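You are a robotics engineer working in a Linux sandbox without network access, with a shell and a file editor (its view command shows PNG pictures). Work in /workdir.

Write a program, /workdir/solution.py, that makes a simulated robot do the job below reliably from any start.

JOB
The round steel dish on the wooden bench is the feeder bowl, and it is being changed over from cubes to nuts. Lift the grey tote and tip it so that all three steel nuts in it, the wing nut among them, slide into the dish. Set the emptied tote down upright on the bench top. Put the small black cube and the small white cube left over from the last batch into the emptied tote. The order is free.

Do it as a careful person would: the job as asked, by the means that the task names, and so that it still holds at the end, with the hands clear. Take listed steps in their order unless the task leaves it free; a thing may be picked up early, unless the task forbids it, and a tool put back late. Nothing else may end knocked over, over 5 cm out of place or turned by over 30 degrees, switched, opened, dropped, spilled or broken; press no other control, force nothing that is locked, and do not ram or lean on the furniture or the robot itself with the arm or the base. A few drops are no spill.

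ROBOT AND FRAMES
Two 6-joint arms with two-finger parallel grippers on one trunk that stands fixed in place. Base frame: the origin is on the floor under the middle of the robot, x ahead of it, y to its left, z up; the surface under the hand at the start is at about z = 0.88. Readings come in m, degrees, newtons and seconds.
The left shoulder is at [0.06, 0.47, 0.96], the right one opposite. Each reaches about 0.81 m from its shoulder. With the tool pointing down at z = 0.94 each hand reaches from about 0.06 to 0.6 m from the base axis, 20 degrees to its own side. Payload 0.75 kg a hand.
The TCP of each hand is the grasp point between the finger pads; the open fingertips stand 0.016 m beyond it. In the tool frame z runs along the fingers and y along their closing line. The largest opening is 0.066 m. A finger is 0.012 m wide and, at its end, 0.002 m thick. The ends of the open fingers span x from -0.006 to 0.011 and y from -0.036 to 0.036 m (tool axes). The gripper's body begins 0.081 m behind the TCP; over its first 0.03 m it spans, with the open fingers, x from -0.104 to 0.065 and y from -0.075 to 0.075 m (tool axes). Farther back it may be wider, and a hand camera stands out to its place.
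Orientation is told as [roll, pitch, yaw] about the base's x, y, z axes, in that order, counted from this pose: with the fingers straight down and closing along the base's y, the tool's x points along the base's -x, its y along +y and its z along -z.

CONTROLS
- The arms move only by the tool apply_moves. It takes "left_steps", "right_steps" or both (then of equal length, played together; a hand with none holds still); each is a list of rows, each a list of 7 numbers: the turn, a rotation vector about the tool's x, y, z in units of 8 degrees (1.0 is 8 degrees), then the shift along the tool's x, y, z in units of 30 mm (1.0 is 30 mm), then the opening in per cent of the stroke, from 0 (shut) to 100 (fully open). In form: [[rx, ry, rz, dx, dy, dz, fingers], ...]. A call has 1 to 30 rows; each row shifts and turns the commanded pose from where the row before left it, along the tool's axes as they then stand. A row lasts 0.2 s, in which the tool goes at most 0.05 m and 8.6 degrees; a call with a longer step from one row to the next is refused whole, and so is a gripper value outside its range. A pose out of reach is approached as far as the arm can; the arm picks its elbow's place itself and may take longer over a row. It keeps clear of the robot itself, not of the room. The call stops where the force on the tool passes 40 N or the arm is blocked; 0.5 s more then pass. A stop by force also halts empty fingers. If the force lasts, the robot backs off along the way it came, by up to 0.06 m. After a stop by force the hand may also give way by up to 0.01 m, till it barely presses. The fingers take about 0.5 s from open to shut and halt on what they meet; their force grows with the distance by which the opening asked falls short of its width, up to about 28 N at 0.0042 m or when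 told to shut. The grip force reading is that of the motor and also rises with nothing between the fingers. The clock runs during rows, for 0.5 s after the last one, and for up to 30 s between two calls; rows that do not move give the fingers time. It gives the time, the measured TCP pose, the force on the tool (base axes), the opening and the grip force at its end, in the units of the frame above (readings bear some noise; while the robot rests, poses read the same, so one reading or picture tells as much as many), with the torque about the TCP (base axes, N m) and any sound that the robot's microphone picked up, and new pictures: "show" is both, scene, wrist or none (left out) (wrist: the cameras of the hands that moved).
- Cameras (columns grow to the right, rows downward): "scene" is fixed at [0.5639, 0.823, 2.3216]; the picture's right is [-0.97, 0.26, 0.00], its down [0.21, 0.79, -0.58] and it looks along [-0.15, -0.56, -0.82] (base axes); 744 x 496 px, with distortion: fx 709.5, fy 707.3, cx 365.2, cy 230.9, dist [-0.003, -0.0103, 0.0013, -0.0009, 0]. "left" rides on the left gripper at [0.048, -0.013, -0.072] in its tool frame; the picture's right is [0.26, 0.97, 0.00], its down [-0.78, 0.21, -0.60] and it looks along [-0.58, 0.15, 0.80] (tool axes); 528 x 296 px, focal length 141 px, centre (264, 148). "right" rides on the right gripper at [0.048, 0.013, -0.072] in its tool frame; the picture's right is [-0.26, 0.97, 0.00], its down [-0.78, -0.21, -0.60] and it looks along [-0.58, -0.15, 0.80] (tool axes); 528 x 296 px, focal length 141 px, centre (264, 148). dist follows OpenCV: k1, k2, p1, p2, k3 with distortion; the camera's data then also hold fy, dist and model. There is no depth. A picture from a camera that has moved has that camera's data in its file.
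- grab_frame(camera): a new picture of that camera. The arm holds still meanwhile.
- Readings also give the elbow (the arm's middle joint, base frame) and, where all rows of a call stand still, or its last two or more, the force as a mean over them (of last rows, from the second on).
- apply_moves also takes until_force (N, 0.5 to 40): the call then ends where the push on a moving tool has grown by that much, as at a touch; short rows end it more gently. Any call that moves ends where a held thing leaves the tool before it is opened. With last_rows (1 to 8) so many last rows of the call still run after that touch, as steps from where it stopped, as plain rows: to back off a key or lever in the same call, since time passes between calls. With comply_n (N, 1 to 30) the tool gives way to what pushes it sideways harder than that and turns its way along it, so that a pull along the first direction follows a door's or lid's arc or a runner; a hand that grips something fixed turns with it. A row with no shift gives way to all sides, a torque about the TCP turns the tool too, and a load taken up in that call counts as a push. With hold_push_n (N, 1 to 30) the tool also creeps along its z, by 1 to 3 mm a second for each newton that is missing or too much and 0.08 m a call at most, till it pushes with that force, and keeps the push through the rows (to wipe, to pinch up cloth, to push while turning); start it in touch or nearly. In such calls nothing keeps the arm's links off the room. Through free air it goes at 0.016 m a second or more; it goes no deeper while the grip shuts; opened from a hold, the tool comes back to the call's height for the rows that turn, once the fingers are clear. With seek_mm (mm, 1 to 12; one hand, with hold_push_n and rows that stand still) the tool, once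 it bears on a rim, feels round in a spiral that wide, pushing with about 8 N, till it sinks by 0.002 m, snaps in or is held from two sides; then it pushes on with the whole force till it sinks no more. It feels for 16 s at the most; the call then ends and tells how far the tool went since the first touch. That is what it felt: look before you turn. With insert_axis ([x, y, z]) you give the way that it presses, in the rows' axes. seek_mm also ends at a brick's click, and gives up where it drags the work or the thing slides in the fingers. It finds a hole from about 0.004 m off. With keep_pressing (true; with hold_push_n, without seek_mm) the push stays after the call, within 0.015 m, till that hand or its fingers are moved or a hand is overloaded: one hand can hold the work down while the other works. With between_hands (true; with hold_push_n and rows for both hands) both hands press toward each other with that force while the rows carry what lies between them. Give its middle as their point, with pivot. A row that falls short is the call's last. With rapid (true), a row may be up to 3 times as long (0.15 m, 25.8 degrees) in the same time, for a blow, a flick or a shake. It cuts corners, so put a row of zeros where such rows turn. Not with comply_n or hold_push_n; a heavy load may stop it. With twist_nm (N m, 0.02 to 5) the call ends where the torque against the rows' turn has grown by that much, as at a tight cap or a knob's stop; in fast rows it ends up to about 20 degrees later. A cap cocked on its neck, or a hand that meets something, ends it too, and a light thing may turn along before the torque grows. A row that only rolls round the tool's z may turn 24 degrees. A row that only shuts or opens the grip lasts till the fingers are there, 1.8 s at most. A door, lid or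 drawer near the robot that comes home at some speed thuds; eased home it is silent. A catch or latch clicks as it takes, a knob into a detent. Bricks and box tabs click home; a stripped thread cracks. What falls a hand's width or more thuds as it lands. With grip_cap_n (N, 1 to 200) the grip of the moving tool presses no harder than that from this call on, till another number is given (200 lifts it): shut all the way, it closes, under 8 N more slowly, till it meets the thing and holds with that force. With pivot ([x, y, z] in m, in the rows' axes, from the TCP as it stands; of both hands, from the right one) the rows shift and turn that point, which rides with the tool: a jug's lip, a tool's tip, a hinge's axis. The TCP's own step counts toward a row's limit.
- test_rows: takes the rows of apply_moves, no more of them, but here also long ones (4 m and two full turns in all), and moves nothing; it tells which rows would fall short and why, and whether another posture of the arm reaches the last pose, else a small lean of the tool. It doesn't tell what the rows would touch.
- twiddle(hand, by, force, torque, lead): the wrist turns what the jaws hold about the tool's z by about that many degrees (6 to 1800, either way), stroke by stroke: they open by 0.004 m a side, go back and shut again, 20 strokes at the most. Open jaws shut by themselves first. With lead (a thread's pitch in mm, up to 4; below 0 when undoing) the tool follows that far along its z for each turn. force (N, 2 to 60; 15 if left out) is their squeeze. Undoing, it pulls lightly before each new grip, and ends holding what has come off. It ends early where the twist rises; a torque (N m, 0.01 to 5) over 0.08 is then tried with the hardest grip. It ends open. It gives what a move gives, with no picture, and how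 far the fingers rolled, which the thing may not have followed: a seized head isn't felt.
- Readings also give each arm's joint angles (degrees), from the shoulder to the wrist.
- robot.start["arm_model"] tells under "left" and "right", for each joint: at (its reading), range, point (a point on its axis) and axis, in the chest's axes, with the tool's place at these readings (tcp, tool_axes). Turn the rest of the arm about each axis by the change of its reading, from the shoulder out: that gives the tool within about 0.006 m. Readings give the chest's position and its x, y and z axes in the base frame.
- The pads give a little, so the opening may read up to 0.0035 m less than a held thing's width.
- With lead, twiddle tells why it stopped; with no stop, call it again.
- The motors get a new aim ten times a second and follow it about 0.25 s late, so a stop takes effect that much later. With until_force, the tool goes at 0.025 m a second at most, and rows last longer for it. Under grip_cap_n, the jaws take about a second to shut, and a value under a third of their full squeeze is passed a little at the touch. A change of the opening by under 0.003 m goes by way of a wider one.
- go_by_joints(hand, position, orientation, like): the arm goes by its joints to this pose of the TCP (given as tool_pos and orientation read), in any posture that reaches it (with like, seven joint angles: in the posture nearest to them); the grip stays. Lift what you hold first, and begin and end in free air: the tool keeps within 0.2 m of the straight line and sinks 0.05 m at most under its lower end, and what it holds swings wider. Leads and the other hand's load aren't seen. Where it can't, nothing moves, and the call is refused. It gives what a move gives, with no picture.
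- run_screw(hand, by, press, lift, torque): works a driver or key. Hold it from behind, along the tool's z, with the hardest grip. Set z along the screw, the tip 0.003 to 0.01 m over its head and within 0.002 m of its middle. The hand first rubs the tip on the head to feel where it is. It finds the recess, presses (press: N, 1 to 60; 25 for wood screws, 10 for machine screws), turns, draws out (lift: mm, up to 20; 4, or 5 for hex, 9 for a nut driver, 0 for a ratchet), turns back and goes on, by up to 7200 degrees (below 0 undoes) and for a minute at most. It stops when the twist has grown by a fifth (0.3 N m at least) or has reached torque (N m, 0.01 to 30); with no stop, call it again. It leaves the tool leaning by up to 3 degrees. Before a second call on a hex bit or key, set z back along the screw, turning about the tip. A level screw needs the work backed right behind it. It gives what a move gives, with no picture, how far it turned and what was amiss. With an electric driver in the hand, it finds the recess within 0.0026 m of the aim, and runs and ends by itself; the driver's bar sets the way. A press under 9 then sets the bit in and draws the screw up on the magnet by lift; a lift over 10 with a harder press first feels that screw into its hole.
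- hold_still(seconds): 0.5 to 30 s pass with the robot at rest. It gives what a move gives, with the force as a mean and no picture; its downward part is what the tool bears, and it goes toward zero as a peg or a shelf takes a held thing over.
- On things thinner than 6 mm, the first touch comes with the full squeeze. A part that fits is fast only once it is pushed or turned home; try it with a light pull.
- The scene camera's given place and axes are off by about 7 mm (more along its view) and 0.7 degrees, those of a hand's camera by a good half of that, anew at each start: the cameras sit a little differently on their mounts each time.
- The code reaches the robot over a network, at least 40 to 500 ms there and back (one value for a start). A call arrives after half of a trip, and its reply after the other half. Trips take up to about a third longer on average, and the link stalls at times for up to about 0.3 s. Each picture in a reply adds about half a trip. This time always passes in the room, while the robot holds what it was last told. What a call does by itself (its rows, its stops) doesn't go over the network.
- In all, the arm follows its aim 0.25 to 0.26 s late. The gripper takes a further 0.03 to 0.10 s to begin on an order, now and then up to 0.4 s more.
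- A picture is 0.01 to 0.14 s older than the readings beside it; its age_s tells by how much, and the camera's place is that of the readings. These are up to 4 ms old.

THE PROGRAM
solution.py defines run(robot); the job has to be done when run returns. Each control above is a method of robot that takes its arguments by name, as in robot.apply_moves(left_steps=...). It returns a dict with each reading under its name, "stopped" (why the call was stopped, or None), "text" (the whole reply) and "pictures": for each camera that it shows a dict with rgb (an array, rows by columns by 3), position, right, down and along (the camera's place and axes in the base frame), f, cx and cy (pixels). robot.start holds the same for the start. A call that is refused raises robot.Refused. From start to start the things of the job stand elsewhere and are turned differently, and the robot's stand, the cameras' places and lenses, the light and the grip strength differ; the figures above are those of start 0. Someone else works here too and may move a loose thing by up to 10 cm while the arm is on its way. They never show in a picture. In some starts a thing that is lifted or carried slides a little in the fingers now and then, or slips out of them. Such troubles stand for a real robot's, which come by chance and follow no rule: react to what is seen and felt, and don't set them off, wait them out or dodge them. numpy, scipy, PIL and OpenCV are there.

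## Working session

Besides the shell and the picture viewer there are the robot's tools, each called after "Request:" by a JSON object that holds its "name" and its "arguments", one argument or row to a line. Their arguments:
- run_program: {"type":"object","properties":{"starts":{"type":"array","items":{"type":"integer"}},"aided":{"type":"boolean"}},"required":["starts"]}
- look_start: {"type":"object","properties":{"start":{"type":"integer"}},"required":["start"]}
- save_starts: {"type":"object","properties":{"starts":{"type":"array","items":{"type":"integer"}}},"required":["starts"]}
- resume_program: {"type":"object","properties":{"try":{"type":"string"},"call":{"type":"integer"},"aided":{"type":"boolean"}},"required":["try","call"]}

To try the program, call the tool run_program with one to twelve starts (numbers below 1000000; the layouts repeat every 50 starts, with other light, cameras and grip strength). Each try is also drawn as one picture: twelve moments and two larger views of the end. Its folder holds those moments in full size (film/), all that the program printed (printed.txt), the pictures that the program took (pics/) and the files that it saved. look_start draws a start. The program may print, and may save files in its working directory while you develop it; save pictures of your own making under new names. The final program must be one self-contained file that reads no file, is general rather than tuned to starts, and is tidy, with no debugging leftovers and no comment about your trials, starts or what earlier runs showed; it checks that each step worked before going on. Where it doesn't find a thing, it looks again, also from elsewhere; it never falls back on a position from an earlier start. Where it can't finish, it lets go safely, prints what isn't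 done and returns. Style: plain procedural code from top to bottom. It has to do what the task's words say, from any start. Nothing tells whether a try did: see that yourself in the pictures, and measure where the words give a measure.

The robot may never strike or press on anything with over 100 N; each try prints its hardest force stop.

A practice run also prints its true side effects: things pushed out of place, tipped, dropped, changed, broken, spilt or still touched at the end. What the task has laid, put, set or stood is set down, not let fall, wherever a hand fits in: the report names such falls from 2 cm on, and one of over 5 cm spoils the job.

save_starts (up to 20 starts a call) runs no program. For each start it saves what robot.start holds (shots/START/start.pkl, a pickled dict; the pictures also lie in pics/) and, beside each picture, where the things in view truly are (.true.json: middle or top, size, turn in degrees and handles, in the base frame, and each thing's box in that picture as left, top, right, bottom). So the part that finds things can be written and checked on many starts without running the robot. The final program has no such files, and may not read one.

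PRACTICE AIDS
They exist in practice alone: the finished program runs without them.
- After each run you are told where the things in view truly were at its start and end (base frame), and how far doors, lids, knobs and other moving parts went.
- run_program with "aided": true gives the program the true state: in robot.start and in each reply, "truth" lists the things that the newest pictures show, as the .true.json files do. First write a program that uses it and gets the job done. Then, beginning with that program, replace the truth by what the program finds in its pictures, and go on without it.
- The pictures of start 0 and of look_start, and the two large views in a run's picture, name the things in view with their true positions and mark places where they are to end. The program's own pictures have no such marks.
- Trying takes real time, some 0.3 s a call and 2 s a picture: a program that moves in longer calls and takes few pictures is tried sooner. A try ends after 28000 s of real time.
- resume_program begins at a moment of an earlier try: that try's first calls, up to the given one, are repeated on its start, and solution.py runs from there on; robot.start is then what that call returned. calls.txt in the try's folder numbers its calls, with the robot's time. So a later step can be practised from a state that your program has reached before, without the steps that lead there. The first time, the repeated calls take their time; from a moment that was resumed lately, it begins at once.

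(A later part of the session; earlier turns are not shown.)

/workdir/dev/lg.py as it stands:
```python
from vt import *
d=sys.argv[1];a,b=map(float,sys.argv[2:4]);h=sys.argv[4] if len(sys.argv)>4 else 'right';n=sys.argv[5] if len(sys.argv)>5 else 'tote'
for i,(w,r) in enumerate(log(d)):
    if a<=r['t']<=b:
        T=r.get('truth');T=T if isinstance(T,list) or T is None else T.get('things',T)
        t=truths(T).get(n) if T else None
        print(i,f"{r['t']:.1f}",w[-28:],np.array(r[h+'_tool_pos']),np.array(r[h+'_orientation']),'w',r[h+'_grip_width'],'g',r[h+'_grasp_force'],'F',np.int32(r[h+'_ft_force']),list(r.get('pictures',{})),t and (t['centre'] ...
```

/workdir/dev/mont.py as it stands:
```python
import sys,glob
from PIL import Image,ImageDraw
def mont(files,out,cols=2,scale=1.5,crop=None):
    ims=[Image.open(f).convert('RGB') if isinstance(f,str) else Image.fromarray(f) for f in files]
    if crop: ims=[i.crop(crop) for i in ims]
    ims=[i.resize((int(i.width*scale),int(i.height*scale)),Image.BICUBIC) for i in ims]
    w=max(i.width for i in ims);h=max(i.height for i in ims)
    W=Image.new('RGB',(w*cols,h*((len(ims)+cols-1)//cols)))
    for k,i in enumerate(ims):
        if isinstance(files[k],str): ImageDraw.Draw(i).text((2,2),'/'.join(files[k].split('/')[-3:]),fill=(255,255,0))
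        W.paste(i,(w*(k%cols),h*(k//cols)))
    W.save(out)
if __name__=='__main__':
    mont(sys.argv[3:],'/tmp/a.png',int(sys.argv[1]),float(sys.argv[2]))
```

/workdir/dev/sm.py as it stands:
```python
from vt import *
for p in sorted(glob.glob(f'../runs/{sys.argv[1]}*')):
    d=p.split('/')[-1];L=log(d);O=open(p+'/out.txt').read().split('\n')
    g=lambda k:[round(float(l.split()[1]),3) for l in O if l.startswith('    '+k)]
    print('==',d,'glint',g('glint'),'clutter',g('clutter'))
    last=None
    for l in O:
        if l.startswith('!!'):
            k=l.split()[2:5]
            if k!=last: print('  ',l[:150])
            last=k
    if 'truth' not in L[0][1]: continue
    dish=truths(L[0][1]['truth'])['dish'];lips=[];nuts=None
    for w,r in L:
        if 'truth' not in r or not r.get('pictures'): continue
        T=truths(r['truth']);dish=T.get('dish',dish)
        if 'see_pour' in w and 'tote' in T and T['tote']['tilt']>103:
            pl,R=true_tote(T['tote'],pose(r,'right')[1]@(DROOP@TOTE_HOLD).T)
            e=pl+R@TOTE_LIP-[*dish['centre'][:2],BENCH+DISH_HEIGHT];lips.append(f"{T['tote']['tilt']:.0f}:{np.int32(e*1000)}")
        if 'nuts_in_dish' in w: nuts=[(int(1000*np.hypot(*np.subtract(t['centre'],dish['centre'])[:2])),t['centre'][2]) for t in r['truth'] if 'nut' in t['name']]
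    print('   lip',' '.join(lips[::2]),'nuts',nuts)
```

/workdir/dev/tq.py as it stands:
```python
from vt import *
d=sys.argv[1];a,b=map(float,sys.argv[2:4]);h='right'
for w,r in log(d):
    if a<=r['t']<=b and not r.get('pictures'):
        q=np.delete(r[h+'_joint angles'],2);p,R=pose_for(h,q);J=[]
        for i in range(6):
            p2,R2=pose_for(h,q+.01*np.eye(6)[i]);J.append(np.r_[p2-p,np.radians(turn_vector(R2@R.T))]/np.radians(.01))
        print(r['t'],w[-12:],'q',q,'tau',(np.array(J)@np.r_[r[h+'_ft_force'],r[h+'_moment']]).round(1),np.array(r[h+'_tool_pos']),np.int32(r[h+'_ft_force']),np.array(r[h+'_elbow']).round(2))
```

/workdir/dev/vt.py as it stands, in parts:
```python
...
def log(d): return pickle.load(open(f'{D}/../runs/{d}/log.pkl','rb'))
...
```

Request:
{"name": "run_program", "arguments": {
  "starts": [4,144,185,145,146,148,149,7],
  "aided": true
}}

```text
start 4: the program ran to its end; ended at 64 s after 35 calls; force stops 2, the hardest at 40 N; side effects: box tipped; box is still touched; picture: runs/015_start4/film.png
truly, at the start (base frame, m): grey tote middle [0.47, 0.05, 0.94], turned -90.0 degrees; steel parts dish middle [0.526, -0.203, 0.901], turned -172.0 degrees; nut middle [0.47, 0.05, 0.888], turned -90.0 degrees; wing nut middle [0.5, 0.025, 0.894], turned -90.0 degrees; nut middle [0.47, 0.0, 0.888], turned -90.0 degrees; side bench top top [0.588, -0.07, 0.88], turned -90.0 degrees; cube middle [0.324, -0.214, 0.892], turned 138.0 degrees; cube middle [0.42, 0.302, 0.892], turned -44.0 degrees; microfibre cloth middle [0.483, -0.413, 0.883], its own corners [[0.336, -0.28, 0.883], [0.347, -0.54, 0.883], [0.613, -0.536, 0.883], [0.602, -0.277, 0.886]], 100% lying open; pen middle [0.368, 0.794, 0.961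], turned -93.0 degrees; pen middle [0.368, 0.836, 0.961], turned -88.0 degrees; cube middle [0.276, 0.796, 0.897], turned -89.0 degrees; spray bottle trigger middle [0.732, 0.402, 1.105], turned to -0.0 degrees (shut 0.0, open 20.0)
truly, at the end (base frame, m): grey tote middle [0.341, -0.054, 0.988], turned -106.0 degrees; steel parts dish middle [0.526, -0.203, 0.901], turned -172.0 degrees; nut middle [0.339, -0.054, 0.895], turned -106.0 degrees; wing nut middle [0.338, -0.078, 0.897], turned -112.0 degrees; nut middle [0.325, -0.103, 0.895], turned -106.0 degrees; side bench top top [0.588, -0.07, 0.88], turned -90.0 degrees; cube middle [0.42, 0.302, 0.892], turned -44.0 degrees; exercise card middle [0.65, 0.08, 0.88], turned -96.0 degrees; left side bench drawer middle [0.468, 0.159, 0.759], slid to 0.0 (shut 0.0, open 0.385)
truly, parts that move: spray bottle trigger turns from 0 (shut) to 20 (open) degrees: -0 at the start, -0 to -0 on the way, -0 at the end; left side bench drawer slides from 0 (shut) to 385 (open) mm: 0 at the start, 0 to 0 on the way, 0 at the end; right side bench drawer slides from 0 (shut) to 385 (open) mm: 0 at the start, 0 to 0 on the way, 0 at the end
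Setback: the right arm is blocked.
Setback: the tote slipped.
Setback: the right hand can't reach [0.36 0.04 1.09].
Setback: the right hand can't reach [0.36 0.04 1.09].
Setback: the right hand can't reach [0.36 0.04 1.09].
Setback: the right hand can't reach [0.36 0.04 1.09].
Setback: the right hand can't reach [0.36 0.04 1.09].
Setback: the right hand can't reach [0.36 0.04 1.09].
Setback: the right hand can't reach [0.36 0.04 1.09].
Setback: the right hand can't reach [0.36 0.04 1.09].
Setback: the right hand can't reach [0.36 0.04 1.09].
Setback: the right hand can't reach [0.36 0.04 1.09].
Setback: the right hand can't reach [0.36 0.04 1.09].
Setback: the right hand can't reach [0.36 0.04 1.09].
NOT DONE: tote emptied and set down
NOT DONE: nuts seen in the dish
NOT DONE: black cube put into the tote
NOT DONE: white cube put into the tote
NOT DONE: hands clear

start 144: the program ran to its end; ended at 299 s after 206 calls; force stops 2, the hardest at 40 N; side effects: none; picture: runs/015_start144/film.png
truly, at the start (base frame, m): grey tote middle [0.47, 0.05, 0.94], turned -90.0 degrees; steel parts dish middle [0.59, -0.236, 0.901], turned -144.0 degrees; nut middle [0.47, 0.05, 0.888], turned -90.0 degrees; wing nut middle [0.5, 0.025, 0.894], turned -90.0 degrees; nut middle [0.47, 0.0, 0.888], turned -90.0 degrees; side bench top top [0.588, -0.07, 0.88], turned -90.0 degrees; cube middle [0.366, -0.177, 0.892], turned 23.0 degrees; cube middle [0.51, 0.253, 0.892], turned -94.0 degrees; pen middle [0.368, 0.794, 0.961], turned -93.0 degrees; pen middle [0.368, 0.836, 0.961], turned -88.0 degrees; cube middle [0.276, 0.796, 0.897], turned -89.0 degrees; spray bottle trigger middle [0.732, 0.402, 1.105], turned to -0.0 degrees (shut 0.0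, open 20.0)
truly, at the end (base frame, m): grey tote middle [0.412, 0.04, 0.94], turned -90.0 degrees; steel parts dish middle [0.59, -0.236, 0.901], turned -144.0 degrees; nut middle [0.589, -0.228, 0.898], turned -84.0 degrees; wing nut middle [0.469, -0.278, 0.889], turned -88.0 degrees; nut middle [0.615, -0.282, 0.898], turned 33.0 degrees; side bench top top [0.588, -0.07, 0.88], turned -90.0 degrees; cube middle [0.414, 0.058, 0.896], turned -1.0 degrees; cube middle [0.405, -0.029, 0.896], turned -90.0 degrees
truly, parts that move: spray bottle trigger turns from 0 (shut) to 20 (open) degrees: -0 at the start, -0 to -0 on the way, -0 at the end; second socket switch turns from -7 (shut) to 7 (open) degrees: 7 at the start, 7 to 7 on the way, 7 at the end; right side bench drawer slides from 0 (shut) to 385 (open) mm: 0 at the start, 0 to 0 on the way, 0 at the end; left side bench drawer slides from 0 (shut) to 385 (open) mm: 0 at the start, 0 to 0 on the way, 0 at the end; socket switch turns from -7 (shut) to 7 (open) degrees: -7 at the start, -7 to -7 on the way, -7 at the end
Setback: the right arm is blocked.
Setback: can't find the black cube.
Setback: can't find the black cube.
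Done: tote emptied and set down
Done: nuts seen in the dish
Done: black cube put into the tote
Done: white cube put into the tote
Done: hands clear

start 185: the program ran to its end; ended at 276 s after 175 calls; force stops 2, the hardest at 40 N; side effects: none; picture: runs/015_start185/film.png
truly, at the start (base frame, m): grey tote middle [0.47, 0.05, 0.94], turned -90.0 degrees; steel parts dish middle [0.606, -0.26, 0.903], turned -106.0 degrees; nut middle [0.47, 0.05, 0.888], turned -90.0 degrees; wing nut middle [0.5, 0.025, 0.894], turned -90.0 degrees; nut middle [0.47, 0.0, 0.888], turned -90.0 degrees; cube middle [0.3, -0.193, 0.892], turned 11.0 degrees; cube middle [0.457, 0.265, 0.892], turned 123.0 degrees; microfibre cloth middle [0.483, -0.413, 0.883], its own corners [[0.337, -0.28, 0.883], [0.347, -0.54, 0.883], [0.613, -0.535, 0.883], [0.602, -0.276, 0.881]], 100% lying open
truly, at the end (base frame, m): grey tote middle [0.421, 0.027, 0.94], turned -91.0 degrees; steel parts dish middle [0.606, -0.26, 0.903], turned -106.0 degrees; nut middle [0.647, -0.292, 0.9], turned -139.0 degrees; wing nut middle [0.589, -0.244, 0.905], turned 113.0 degrees; nut middle [0.574, -0.235, 0.904], turned 144.0 degrees; side bench top top [0.588, -0.07, 0.88], turned -90.0 degrees; cube middle [0.422, 0.065, 0.896], turned 0.0 degrees; cube middle [0.427, -0.022, 0.896], turned 90.0 degrees
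truly, parts that move: second socket switch turns from -7 (shut) to 7 (open) degrees: 7 at the start, 7 to 7 on the way, 7 at the end; socket switch turns from -7 (shut) to 7 (open) degrees: -7 at the start, -7 to -7 on the way, -7 at the end; desk lamp switch slides from 0 (shut) to 2 (open) mm: -0 at the start, -0 to -0 on the way, -0 at the end; spray bottle trigger turns from 0 (shut) to 20 (open) degrees: -0 at the start, -0 to -0 on the way, -0 at the end
Setback: the right arm is blocked.
Done: tote emptied and set down
Done: nuts seen in the dish
Done: black cube put into the tote
Done: white cube put into the tote
Done: hands clear

start 145: the program ran to its end; ended at 236 s after 163 calls; force stops 0; side effects: none; picture: runs/015_start145/film.png
truly, at the start (base frame, m): grey tote middle [0.42, 0.0, 0.94], turned -90.0 degrees; steel parts dish middle [0.548, -0.256, 0.901], turned -79.0 degrees; nut middle [0.42, 0.0, 0.888], turned -90.0 degrees; wing nut middle [0.45, -0.025, 0.894], turned -90.0 degrees; nut middle [0.42, -0.05, 0.888], turned -90.0 degrees; side bench top top [0.538, -0.12, 0.88], turned -90.0 degrees; cube middle [0.282, -0.185, 0.892], turned -2.0 degrees; cube middle [0.429, 0.19, 0.892], turned -81.0 degrees; pen middle [0.318, 0.744, 0.961], turned -93.0 degrees; pen middle [0.318, 0.786, 0.961], turned -88.0 degrees; cube middle [0.226, 0.746, 0.897], turned -89.0 degrees; spray bottle trigger middle [0.682, 0.352, 1.105], turned to -0.0 degrees (shut 0.0, open 20.0); worn pen middle [0.318, 0.828, 0.961], turned -96.0 degrees; microfibre cloth middle [0.433, -0.463, 0.883], its own corners [[0.286, -0.33, 0.883], [0.297, -0.59, 0.883], [0.563, -0.586, 0.883], [0.552, -0.327, 0.886]], 100% lying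 open; cube middle [0.226, 0.788, 0.897], turned -91.0 degrees; lid middle [0.7, -0.32, 1.09], turned -90.0 degrees
truly, at the end (base frame, m): grey tote middle [0.437, 0.001, 0.94], turned -91.0 degrees; steel parts dish middle [0.548, -0.256, 0.901], turned -79.0 degrees; nut middle [0.534, -0.304, 0.902], turned 63.0 degrees; wing nut middle [0.563, -0.297, 0.899], turned 44.0 degrees; nut middle [0.511, -0.269, 0.898], turned -23.0 degrees; side bench top top [0.538, -0.12, 0.88], turned -90.0 degrees; cube middle [0.439, 0.04, 0.896], turned 87.0 degrees; cube middle [0.428, -0.048, 0.896], turned -93.0 degrees
truly, parts that move: spray bottle trigger turns from 0 (shut) to 20 (open) degrees: -0 at the start, -0 to -0 on the way, -0 at the end; second socket switch turns from -7 (shut) to 7 (open) degrees: 7 at the start, 7 to 7 on the way, 7 at the end; socket switch turns from -7 (shut) to 7 (open) degrees: -7 at the start, -7 to -7 on the way, -7 at the end; right side bench drawer slides from 0 (shut) to 385 (open) mm: 0 at the start, 0 to 0 on the way, 0 at the end; left side bench drawer slides from 0 (shut) to 385 (open) mm: 0 at the start, 0 to 0 on the way, 0 at the end
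Done: tote emptied and set down
Done: nuts seen in the dish
Done: black cube put into the tote
Done: white cube put into the tote
Done: hands clear

start 146: the program ran to its end; ended at 251 s after 179 calls; force stops 2, the hardest at 40 N; side effects: none; picture: runs/015_start146/film.png
truly, at the start (base frame, m): grey tote middle [0.42, 0.05, 0.94], turned -90.0 degrees; steel parts dish middle [0.492, -0.243, 0.901], turned -102.0 degrees; nut middle [0.42, 0.05, 0.888], turned -90.0 degrees; wing nut middle [0.45, 0.025, 0.894], turned -90.0 degrees; nut middle [0.42, 0.0, 0.888], turned -90.0 degrees; cube middle [0.264, -0.196, 0.892], turned 166.0 degrees; cube middle [0.418, 0.255, 0.892], turned -114.0 degrees; microfibre cloth middle [0.433, -0.413, 0.883], its own corners [[0.286, -0.28, 0.883], [0.297, -0.54, 0.883], [0.563, -0.536, 0.883], [0.552, -0.277, 0.886]], 100% lying open; pen middle [0.318, 0.794, 0.961], turned -93.0 degrees; spray bottle trigger middle [0.682, 0.402, 1.105], turned to -0.0 degrees (shut 0.0, open 20.0); pen middle [0.318, 0.836, 0.961], turned -88.0 degrees; cube middle [0.226, 0.796, 0.897], turned -89.0 degrees; desk lamp middle [0.656, -0.51, 1.108], turned -110.0 degrees; worn pen middle [0.318, 0.878, 0.961], turned -96.0 degrees; right side bench drawer middle [0.418, -0.299, 0.759], slid to 0.0 (shut 0.0, open 0.385)
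truly, at the end (base frame, m): grey tote middle [0.399, 0.044, 0.94], turned -91.0 degrees; steel parts dish middle [0.492, -0.243, 0.901], turned -102.0 degrees; nut middle [0.451, -0.231, 0.898], turned 20.0 degrees; wing nut middle [0.461, -0.267, 0.899], turned -134.0 degrees; nut middle [0.492, -0.236, 0.898], turned 77.0 degrees; cube middle [0.399, 0.085, 0.896], turned -90.0 degrees; cube middle [0.399, 0.001, 0.896], turned -91.0 degrees; microfibre cloth middle [0.433, -0.413, 0.883], its own corners [[0.286, -0.28, 0.883], [0.297, -0.54, 0.883], [0.563, -0.536, 0.883], [0.552, -0.277, 0.886]], 100% lying open
truly, parts that move: spray bottle trigger turns from 0 (shut) to 20 (open) degrees: -0 at the start, -0 to -0 on the way, -0 at the end; right side bench drawer slides from 0 (shut) to 385 (open) mm: 0 at the start, 0 to 0 on the way, 0 at the end; left side bench drawer slides from 0 (shut) to 385 (open) mm: 0 at the start, 0 to 0 on the way, 0 at the end; socket switch turns from -7 (shut) to 7 (open) degrees: -7 at the start, -7 to -7 on the way, -7 at the end; second socket switch turns from -7 (shut) to 7 (open) degrees: 7 at the start, 7 to 7 on the way, 7 at the end
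Setback: the right arm is blocked.
Done: tote emptied and set down
Done: nuts seen in the dish
Done: black cube put into the tote
Done: white cube put into the tote
Done: hands clear

start 148: the program ran to its end; ended at 226 s after 163 calls; force stops 0; side effects: none; picture: runs/015_start148/film.png
truly, at the start (base frame, m): grey tote middle [0.42, 0.0, 0.94], turned -90.0 degrees; steel parts dish middle [0.536, -0.279, 0.901], turned 158.0 degrees; nut middle [0.42, 0.0, 0.888], turned -90.0 degrees; wing nut middle [0.45, -0.025, 0.894], turned -90.0 degrees; nut middle [0.42, -0.05, 0.888], turned -90.0 degrees; side bench top top [0.538, -0.12, 0.88], turned -90.0 degrees; cube middle [0.279, -0.279, 0.892], turned -112.0 degrees; cube middle [0.498, 0.277, 0.892], turned -176.0 degrees; pen middle [0.318, 0.744, 0.961], turned -93.0 degrees; pen middle [0.318, 0.786, 0.961], turned -88.0 degrees; cube middle [0.226, 0.746, 0.897], turned -89.0 degrees; spray bottle trigger middle [0.682, 0.352, 1.105], turned to -0.0 degrees (shut 0.0, open 20.0); worn pen middle [0.318, 0.828, 0.961], turned -96.0 degrees; cube middle [0.226, 0.788, 0.897], turned -91.0 degrees; cube pallet middle [0.205, 0.788, 0.886], turned -90.0 degrees; pen rack middle [0.318, 0.828, 0.914], turned -90.0 degrees
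truly, at the end (base frame, m): grey tote middle [0.415, 0.015, 0.94], turned -90.0 degrees; steel parts dish middle [0.536, -0.279, 0.901], turned 158.0 degrees; nut middle [0.546, -0.33, 0.898], turned 163.0 degrees; wing nut middle [0.485, -0.271, 0.904], turned 96.0 degrees; nut middle [0.56, -0.311, 0.902], turned -25.0 degrees; cube middle [0.411, 0.06, 0.896], turned 0.0 degrees; cube middle [0.411, -0.031, 0.896], turned -180.0 degrees
truly, parts that move: spray bottle trigger turns from 0 (shut) to 20 (open) degrees: -0 at the start, -0 to -0 on the way, -0 at the end; second socket switch turns from -7 (shut) to 7 (open) degrees: 7 at the start, 7 to 7 on the way, 7 at the end; socket switch turns from -7 (shut) to 7 (open) degrees: -7 at the start, -7 to -7 on the way, -7 at the end; desk lamp switch slides from 0 (shut) to 2 (open) mm: -0 at the start, -0 to -0 on the way, -0 at the end; right side bench drawer slides from 0 (shut) to 385 (open) mm: 0 at the start, 0 to 0 on the way, 0 at the end
Done: tote emptied and set down
Done: nuts seen in the dish
Done: black cube put into the tote
Done: white cube put into the tote
Done: hands clear

start 149: the program ran to its end; ended at 219 s after 156 calls; force stops 0; side effects: none; picture: runs/015_start149/film.png
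truly, at the start (base frame, m): grey tote middle [0.42, 0.05, 0.94], turned -90.0 degrees; steel parts dish middle [0.508, -0.221, 0.901], turned -53.0 degrees; nut middle [0.42, 0.05, 0.888], turned -90.0 degrees; wing nut middle [0.45, 0.025, 0.894], turned -90.0 degrees; nut middle [0.42, 0.0, 0.888], turned -90.0 degrees; side bench top top [0.538, -0.07, 0.88], turned -90.0 degrees; cube middle [0.31, -0.244, 0.892], turned 50.0 degrees; cube middle [0.507, 0.299, 0.892], turned -74.0 degrees; pen middle [0.318, 0.794, 0.961], turned -93.0 degrees; spray bottle trigger middle [0.682, 0.402, 1.105], turned to -0.0 degrees (shut 0.0, open 20.0); pen middle [0.318, 0.836, 0.961], turned -88.0 degrees; cube middle [0.226, 0.796, 0.897], turned -89.0 degrees
truly, at the end (base frame, m): grey tote middle [0.388, 0.041, 0.94], turned -93.0 degrees; steel parts dish middle [0.508, -0.221, 0.901], turned -53.0 degrees; nut middle [0.513, -0.253, 0.898], turned 104.0 degrees; wing nut middle [0.467, -0.211, 0.905], turned -20.0 degrees; nut middle [0.503, -0.237, 0.898], turned -146.0 degrees; side bench top top [0.538, -0.07, 0.88], turned -90.0 degrees; cube middle [0.389, 0.084, 0.896], turned 177.0 degrees; cube middle [0.388, 0.009, 0.896], turned -91.0 degrees; microfibre cloth middle [0.433, -0.413, 0.883], its own corners [[0.286, -0.28, 0.883], [0.297, -0.54, 0.883], [0.563, -0.536, 0.883], [0.552, -0.277, 0.886]], 100% lying open
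truly, parts that move: spray bottle trigger turns from 0 (shut) to 20 (open) degrees: -0 at the start, -0 to -0 on the way, -0 at the end; second socket switch turns from -7 (shut) to 7 (open) degrees: 7 at the start, 7 to 7 on the way, 7 at the end; socket switch turns from -7 (shut) to 7 (open) degrees: -7 at the start, -7 to -7 on the way, -7 at the end
Done: tote emptied and set down
Done: nuts seen in the dish
Done: black cube put into the tote
Done: white cube put into the tote
Done: hands clear

start 7: the program ran to its end; ended at 219 s after 159 calls; force stops 0; side effects: none; picture: runs/015_start7/film.png
truly, at the start (base frame, m): grey tote middle [0.42, 0.0, 0.94], turned -90.0 degrees; steel parts dish middle [0.515, -0.284, 0.901], turned 52.0 degrees; nut middle [0.42, 0.0, 0.888], turned -90.0 degrees; wing nut middle [0.45, -0.025, 0.894], turned -90.0 degrees; nut middle [0.42, -0.05, 0.888], turned -90.0 degrees; side bench top top [0.538, -0.12, 0.88], turned -90.0 degrees; cube middle [0.279, -0.297, 0.892], turned -84.0 degrees; cube middle [0.531, 0.179, 0.892], turned 156.0 degrees; pen middle [0.318, 0.744, 0.961], turned -93.0 degrees; pen middle [0.318, 0.786, 0.961], turned -88.0 degrees; cube middle [0.226, 0.746, 0.897], turned -89.0 degrees; spray bottle trigger middle [0.682, 0.352, 1.105], turned to -0.0 degrees (shut 0.0, open 20.0); worn pen middle [0.318, 0.828, 0.961], turned -96.0 degrees; microfibre cloth middle [0.433, -0.463, 0.883], its own corners [[0.286, -0.33, 0.883], [0.297, -0.59, 0.883], [0.563, -0.586, 0.883], [0.552, -0.327, 0.886]], 100% lying open; cube middle [0.226, 0.788, 0.897], turned -91.0 degrees; lid middle [0.7, -0.32, 1.09], turned -90.0 degrees
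truly, at the end (base frame, m): grey tote middle [0.33, -0.071, 0.94], turned -90.0 degrees; steel parts dish middle [0.515, -0.284, 0.901], turned 52.0 degrees; nut middle [0.485, -0.279, 0.898], turned -35.0 degrees; wing nut middle [0.53, -0.323, 0.899], turned 5.0 degrees; nut middle [0.513, -0.307, 0.898], turned -5.0 degrees; side bench top top [0.538, -0.12, 0.88], turned -90.0 degrees; cube middle [0.324, -0.065, 0.896], turned -89.0 degrees; cube middle [0.333, -0.12, 0.896], turned 91.0 degrees
truly, parts that move: spray bottle trigger turns from 0 (shut) to 20 (open) degrees: -0 at the start, -0 to -0 on the way, -0 at the end; second socket switch turns from -7 (shut) to 7 (open) degrees: 7 at the start, 7 to 7 on the way, 7 at the end; socket switch turns from -7 (shut) to 7 (open) degrees: -7 at the start, -7 to -7 on the way, -7 at the end
Done: tote emptied and set down
Done: nuts seen in the dish
Done: black cube put into the tote
Done: white cube put into the tote
Done: hands clear
```

```bash
cd /workdir/dev && python3 sm.py 015
```

```text
== 015_start144 glint [0.087] clutter [1174.0]
   !! 24.4 take_tote stopped in row 2 (right hand): the force on the tool passed its limit at 40 N (the readings are from after the stop); the commanded 
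   !!SETBACK in move the right arm is blocked
   lip 107:[ 7 11 24] 120:[ 9 12 21] nuts [(8, 0.898), (128, 0.889), (52, 0.898)]
== 015_start145 glint [0.046] clutter [1700.0]
   lip 109:[10 12 16] 121:[ 9  6 23] nuts [(49, 0.902), (43, 0.899), (39, 0.898)]
== 015_start146 glint [0.059] clutter [2105.0]
   !! 24.6 take_tote stopped in row 1 (right hand): the force on the tool passed its limit at 40 N (the readings are from after the stop); the commanded 
   !!SETBACK in move the right arm is blocked
   lip 109:[ 8  7 21] 122:[ 9 11 22] nuts [(42, 0.898), (39, 0.899), (7, 0.898)]
== 015_start148 glint [0.037] clutter [1805.0]
   lip 104:[ 5 15 14] 117:[ 6 15 20] nuts [(51, 0.898), (51, 0.904), (39, 0.902)]
== 015_start149 glint [0.042] clutter [1945.0]
   lip 108:[ 3 25 14] 121:[ 3 25 20] nuts [(32, 0.898), (42, 0.905), (16, 0.898)]
== 015_start185 glint [0.042] clutter [2127.0]
   !! 26.1 take_tote stopped in row 1 (right hand): the force on the tool passed its limit at 40 N (the readings are from after the stop); the commanded 
   !!SETBACK in move the right arm is blocked
   lip 110:[ 9 26 26] 123:[ 9 23 25] nuts [(52, 0.9), (23, 0.905), (40, 0.904)]
== 015_start4 glint [] clutter []
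   !! 25.7 take_tote stopped in row 1 (right hand): the force on the tool passed its limit at 40 N (the readings are from after the stop); the commanded 
   !!SETBACK in move the right arm is blocked
   !! 63.9 tip_tote weak grip right 0.1 0.0244 [0.3369, -0.052, 1.1065]
   !!SETBACK in move the tote slipped
   !!SETBACK in move the right hand can't reach [0.36 0.04 1.09]
   lip  nuts None
== 015_start7 glint [0.053] clutter [2284.0]
   lip 108:[ 6 28 22] 122:[10 27 20] nuts [(30, 0.898), (41, 0.899), (23, 0.898)]
```

```bash
cd /workdir/dev && for s in 4 146 185 149; do python3 lg.py 015_start$s 17 29 | grep -v "close_in\|scene\|lower" | cut -c1-190; grep -h "^!!.*stopped" ../runs/015_start$s/out.txt | cut -c1-50; done; python3 tq.py 015_start146 18 27; sed -n 12,16p ../runs/015_start146/calls.txt | cut -c1-400
```

```text
9 18.8 take_tote [0.383 0.048 0.958] [  0.5 -22.3  89. ] w 0.008 g 32.9 F [-1 -1  5] [] ([0.472, 0.049, 0.94], -91.0, 0, [0.88, 1.0])
11 23.1 take_tote [0.384 0.049 0.96 ] [ -5.5 -19.4  90.8] w 0.0043 g 33.4 F [18 25 -3] [] ([0.471, 0.051, 0.942], -91.0, 1, [0.88, 1.004])
12 24.5 take_tote [0.384 0.05  0.968] [ -6.  -19.5  91.2] w 0.0044 g 32.7 F [ 12  18 -17] [] ([0.472, 0.053, 0.951], -90.0, 1, [0.889, 1.013])
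13 25.7 take_tote [0.381 0.049 0.961] [ -5.6 -18.8  91. ] w 0.0044 g 33.3 F [-15 -24 -12] [] ([0.469, 0.052, 0.943], -90.0, 1, [0.88, 1.007])
14 27.4 take_tote [0.382 0.049 0.96 ] [ -5.6 -19.   90.7] w 0.0044 g 32.3 F [ -6 -11  -5] [] ([0.469, 0.052, 0.943], -90.0, 1, [0.88, 1.006])
!! 25.7 take_tote stopped in row 1 (right hand): t
!! 27.4 take_tote stopped in row 5 (right hand): t
10 17.3 take_tote [0.33  0.046 0.956] [ -2.3 -23.2  94. ] w 0.0086 g 32.9 F [ -7 -11   1] [] ([0.419, 0.05, 0.94], -90.0, 0, [0.88, 1.0])
12 21.4 take_tote [0.329 0.046 0.96 ] [ -7.8 -19.8  96.1] w 0.0047 g 32.9 F [ 7 12 -8] [] ([0.416, 0.049, 0.942], -90.0, 1, [0.88, 1.004])
13 22.6 take_tote [0.327 0.047 0.965] [ -8.8 -19.3  96.3] w 0.0047 g 32.8 F [ 11  19 -15] [] ([0.414, 0.051, 0.949], -90.0, 1, [0.887, 1.011])
14 23.5 take_tote [0.329 0.048 0.968] [ -9.4 -19.4  96.7] w 0.0047 g 33.1 F [ 11  23 -18] [] ([0.416, 0.052, 0.953], -90.0, 1, [0.891, 1.014])
15 24.6 take_tote [0.329 0.05  0.968] [ -9.6 -20.   96.6] w 0.0047 g 32.8 F [2 6 0] [] ([0.417, 0.053, 0.953], -90.0, 0, [0.892, 1.014])
16 26.5 take_tote [0.328 0.049 0.967] [ -9.4 -19.9  96.6] w 0.0047 g 33.6 F [2 4 0] [] ([0.416, 0.052, 0.951], -90.0, 0, [0.89, 1.011])
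!! 24.6 take_tote stopped in row 1 (right hand): t
!! 26.5 take_tote stopped in row 6 (right hand): t
10 19.2 take_tote [0.383 0.049 0.957] [ -1.3 -23.9  89.9] w 0.0084 g 26.9 F [7 9 8] [] ([0.473, 0.048, 0.94], -91.0, 0, [0.88, 1.0])
12 23.6 take_tote [0.379 0.047 0.962] [ -6.8 -20.8  92.1] w 0.0045 g 27.5 F [19 26 -1] [] ([0.468, 0.047, 0.943], -91.0, 1, [0.88, 1.006])
13 24.9 take_tote [0.382 0.05  0.976] [ -8.8 -21.1  92.9] w 0.0045 g 26.8 F [  7  11 -14] [] ([0.472, 0.049, 0.96], -91.0, 1, [0.899, 1.021])
14 26.1 take_tote [0.382 0.051 0.978] [ -8.8 -21.6  92.3] w 0.0045 g 27.4 F [ 0  0 -1] [] ([0.472, 0.05, 0.962], -92.0, 1, [0.9, 1.024])
15 27.9 take_tote [0.381 0.051 0.973] [ -8.2 -21.6  92. ] w 0.0045 g 27.1 F [ -7 -12  -7] [] ([0.47, 0.05, 0.956], -92.0, 0, [0.894, 1.017])
!! 26.1 take_tote stopped in row 1 (right hand): t
!! 27.9 take_tote stopped in row 5 (right hand): t
11 18.1 take_tote [0.329 0.052 0.957] [ -3.1 -23.7  92.7] w 0.0083 g 32.8 F [-10 -13   0] [] ([0.42, 0.05, 0.94], -90.0, 0, [0.88, 1.001])
13 22.1 take_tote [0.329 0.052 0.962] [ -8.9 -20.6  94.6] w 0.005 g 33.4 F [  5   7 -10] [] ([0.419, 0.05, 0.943], -90.0, 1, [0.88, 1.006])
14 23.4 take_tote [0.328 0.051 0.99 ] [-10.7 -22.7  95.4] w 0.0049 g 32.8 F [  5   8 -10] [] ([0.418, 0.05, 0.974], -90.0, 2, [0.908, 1.039])
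15 25.1 take_tote [0.313 0.035 1.045] [ -9.2 -20.   94.6] w 0.0049 g 33.1 F [  0   1 -15] [] ([0.403, 0.033, 1.026], -90.0, 1, [0.962, 1.09])
16 27.0 tip_tote [ 0.341 -0.049  1.104] [ -9.8 -19.9  71.5] w 0.0049 g 33.3 F [12 21  2] [] ([0.425, -0.083, 1.085], -112.0, 1, [1.023, 1.147])
17 28.5 tip_tote [ 0.351 -0.111  1.137] [-10.7 -21.3  55.3] w 0.0049 g 32.7 F [12 17  3] [] ([0.422, -0.168, 1.118], -128.0, 1, [1.054, 1.181])
21.4 take_tote q [ 60.9  32.8  63.6   5.3  62.9 -35.5] tau [-0.8  4.9 -0.1  0.1 -2.1  0.2] [0.329 0.046 0.96 ] [ 7 12 -8] [ 0.16 -0.28  1.18]
22.6 take_tote q [ 61.5  32.7  62.8   3.9  63.7 -34.4] tau [-0.4  9.8  1.4  0.3 -2.7  0.2] [0.327 0.047 0.965] [ 11  19 -15] [ 0.16 -0.28  1.18]
23.5 take_tote q [ 61.5  32.7  62.4   3.5  63.7 -34.6] tau [ 0.1 11.6  1.9  0.6 -2.9  0.3] [0.329 0.048 0.968] [ 11  23 -18] [ 0.16 -0.29  1.18]
24.6 take_tote q [ 61.5  32.6  62.6   3.6  63.  -34.4] tau [ 0.2 -0.1 -1.5  0.4 -1.2  0.1] [0.329 0.05  0.968] [2 6 0] [ 0.16 -0.29  1.18]
26.5 take_tote q [ 61.5  32.5  63.    3.7  62.9 -34.6] tau [-0.2 -0.3 -1.5  0.3 -1.1  0.1] [0.328 0.049 0.967] [2 4 0] [ 0.16 -0.29  1.18]
12 21.4 s apply_moves
13 22.6 s apply_moves
14 23.5 s apply_moves
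15 24.6 s apply_moves
16 26.5 s apply_moves
```

```bash
cd /workdir/dev; python3 lg.py 015_start4 54 70 | cut -c1-200; tail -5 ../runs/015_start4/calls.txt; ls ../runs/015_start4/film | tail -3; python3 - <<'EOF'
from vt import *
B={}
for p in sorted(glob.glob('../runs/01[2345]*')):
    d=p.split('/')[-1];b={}
    for w,r in log(d): b[w]=min(b.get(w,0),r['right_ft_force'][2])
    for k in b: B.setdefault(k,[]).append(b[k])
for k,v in B.items():
    if min(v)<-14: print(k,np.int32(sorted(v)[:20]))
from PIL import Image
im=Image.open('../runs/015_start4/film.png');print(im.size);w,h=im.size;im.crop((0,int(h*.55),w,h)).save('/tmp/a.png')
EOF
```

```text
30 54.0 take_tote [0.32  0.032 0.961] [  0.7 -24.1  94.2] w 0.0085 g 32.8 F [-3 -5  4] [] ([0.41, 0.037, 0.94], -86.0, 0, [0.88, 1.0])
31 54.0 take_tote [0.32  0.032 0.961] [  0.7 -24.1  94.2] w 0.0085 g 32.8 F [-3 -5  4] ['scene'] ([0.41, 0.037, 0.94], -86.0, 0, [0.88, 1.0])
32 58.6 take_tote [0.322 0.028 0.964] [ -4.5 -20.4  95.8] w 0.0049 g 32.9 F [ 9 14 -6] [] ([0.409, 0.037, 0.942], -86.0, 1, [0.88, 1.004])
33 60.1 take_tote [0.317 0.032 0.992] [ -7.1 -22.8  97.2] w 0.0049 g 33.0 F [  2   1 -14] [] ([0.404, 0.042, 0.974], -85.0, 3, [0.905, 1.042])
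34 61.9 take_tote [0.309 0.015 1.054] [ -5.7 -21.4  96.8] w 0.0049 g 33.4 F [  0   2 -16] [] ([0.395, 0.025, 1.033], -85.0, 1, [0.969, 1.097])
35 63.9 tip_tote [ 0.337 -0.052  1.107] [ -6.9 -21.1  74.7] w 0.0244 g 0.1 F [14 20  7] [] ([0.399, -0.06, 1.028], -104.0, 25, [0.922, 1.135])
31 54.3 s grab_frame
32 58.6 s apply_moves
33 60.1 s apply_moves
34 61.9 s apply_moves
35 63.9 s apply_moves
09_51s.png
10_60s.png
11_64s.png
take_tote [-18 -18 -17 -17 -17 -17 -16 -16 -16 -16 -16 -16 -16 -15 -15 -15 -15 -15 -15 -15]
tip_tote [-26 -25 -25 -25 -25 -24 -24 -24 -24 -24 -24 -23 -23 -23 -23 -23 -23 -23 -23 -22]
tip_tote/watch_dish [-16 -12 -12 -11 -11 -10  -9  -4  -3  -2   0   0   0   0   0   0   0   0   0   0]
tip_tote/see_pour [-18 -18 -15 -15 -15 -15 -15 -15 -14 -14 -13 -12 -12 -12 -11 -11 -11 -11 -11 -10]
set_tote_down/park [-17 -17 -17 -17 -17 -16 -16 -16 -15 -15 -15 -15 -15 -15 -15 -15 -15 -15 -15 -14]
set_tote_down [-26 -26 -25 -24 -24 -24 -24 -24 -24 -24 -23 -23 -23 -23 -23 -23 -23 -22 -22 -22]
look_into_tote [-14 -13 -12 -12 -12 -12 -11 -11 -11 -11 -11 -11 -10 -10 -10 -10 -10 -10 -10 -10]
stow_cube/close_in [-14 -12 -12 -12 -12 -12 -12 -11 -11 -11 -11 -11 -11 -11 -10 -10 -10 -10 -10 -10]
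stow_cube/look_into_tote [-14 -13 -13 -12 -12 -12 -12 -12 -12 -12 -11 -11 -11 -11 -11 -10 -10 -10 -10 -10]
(1280, 1000)
```

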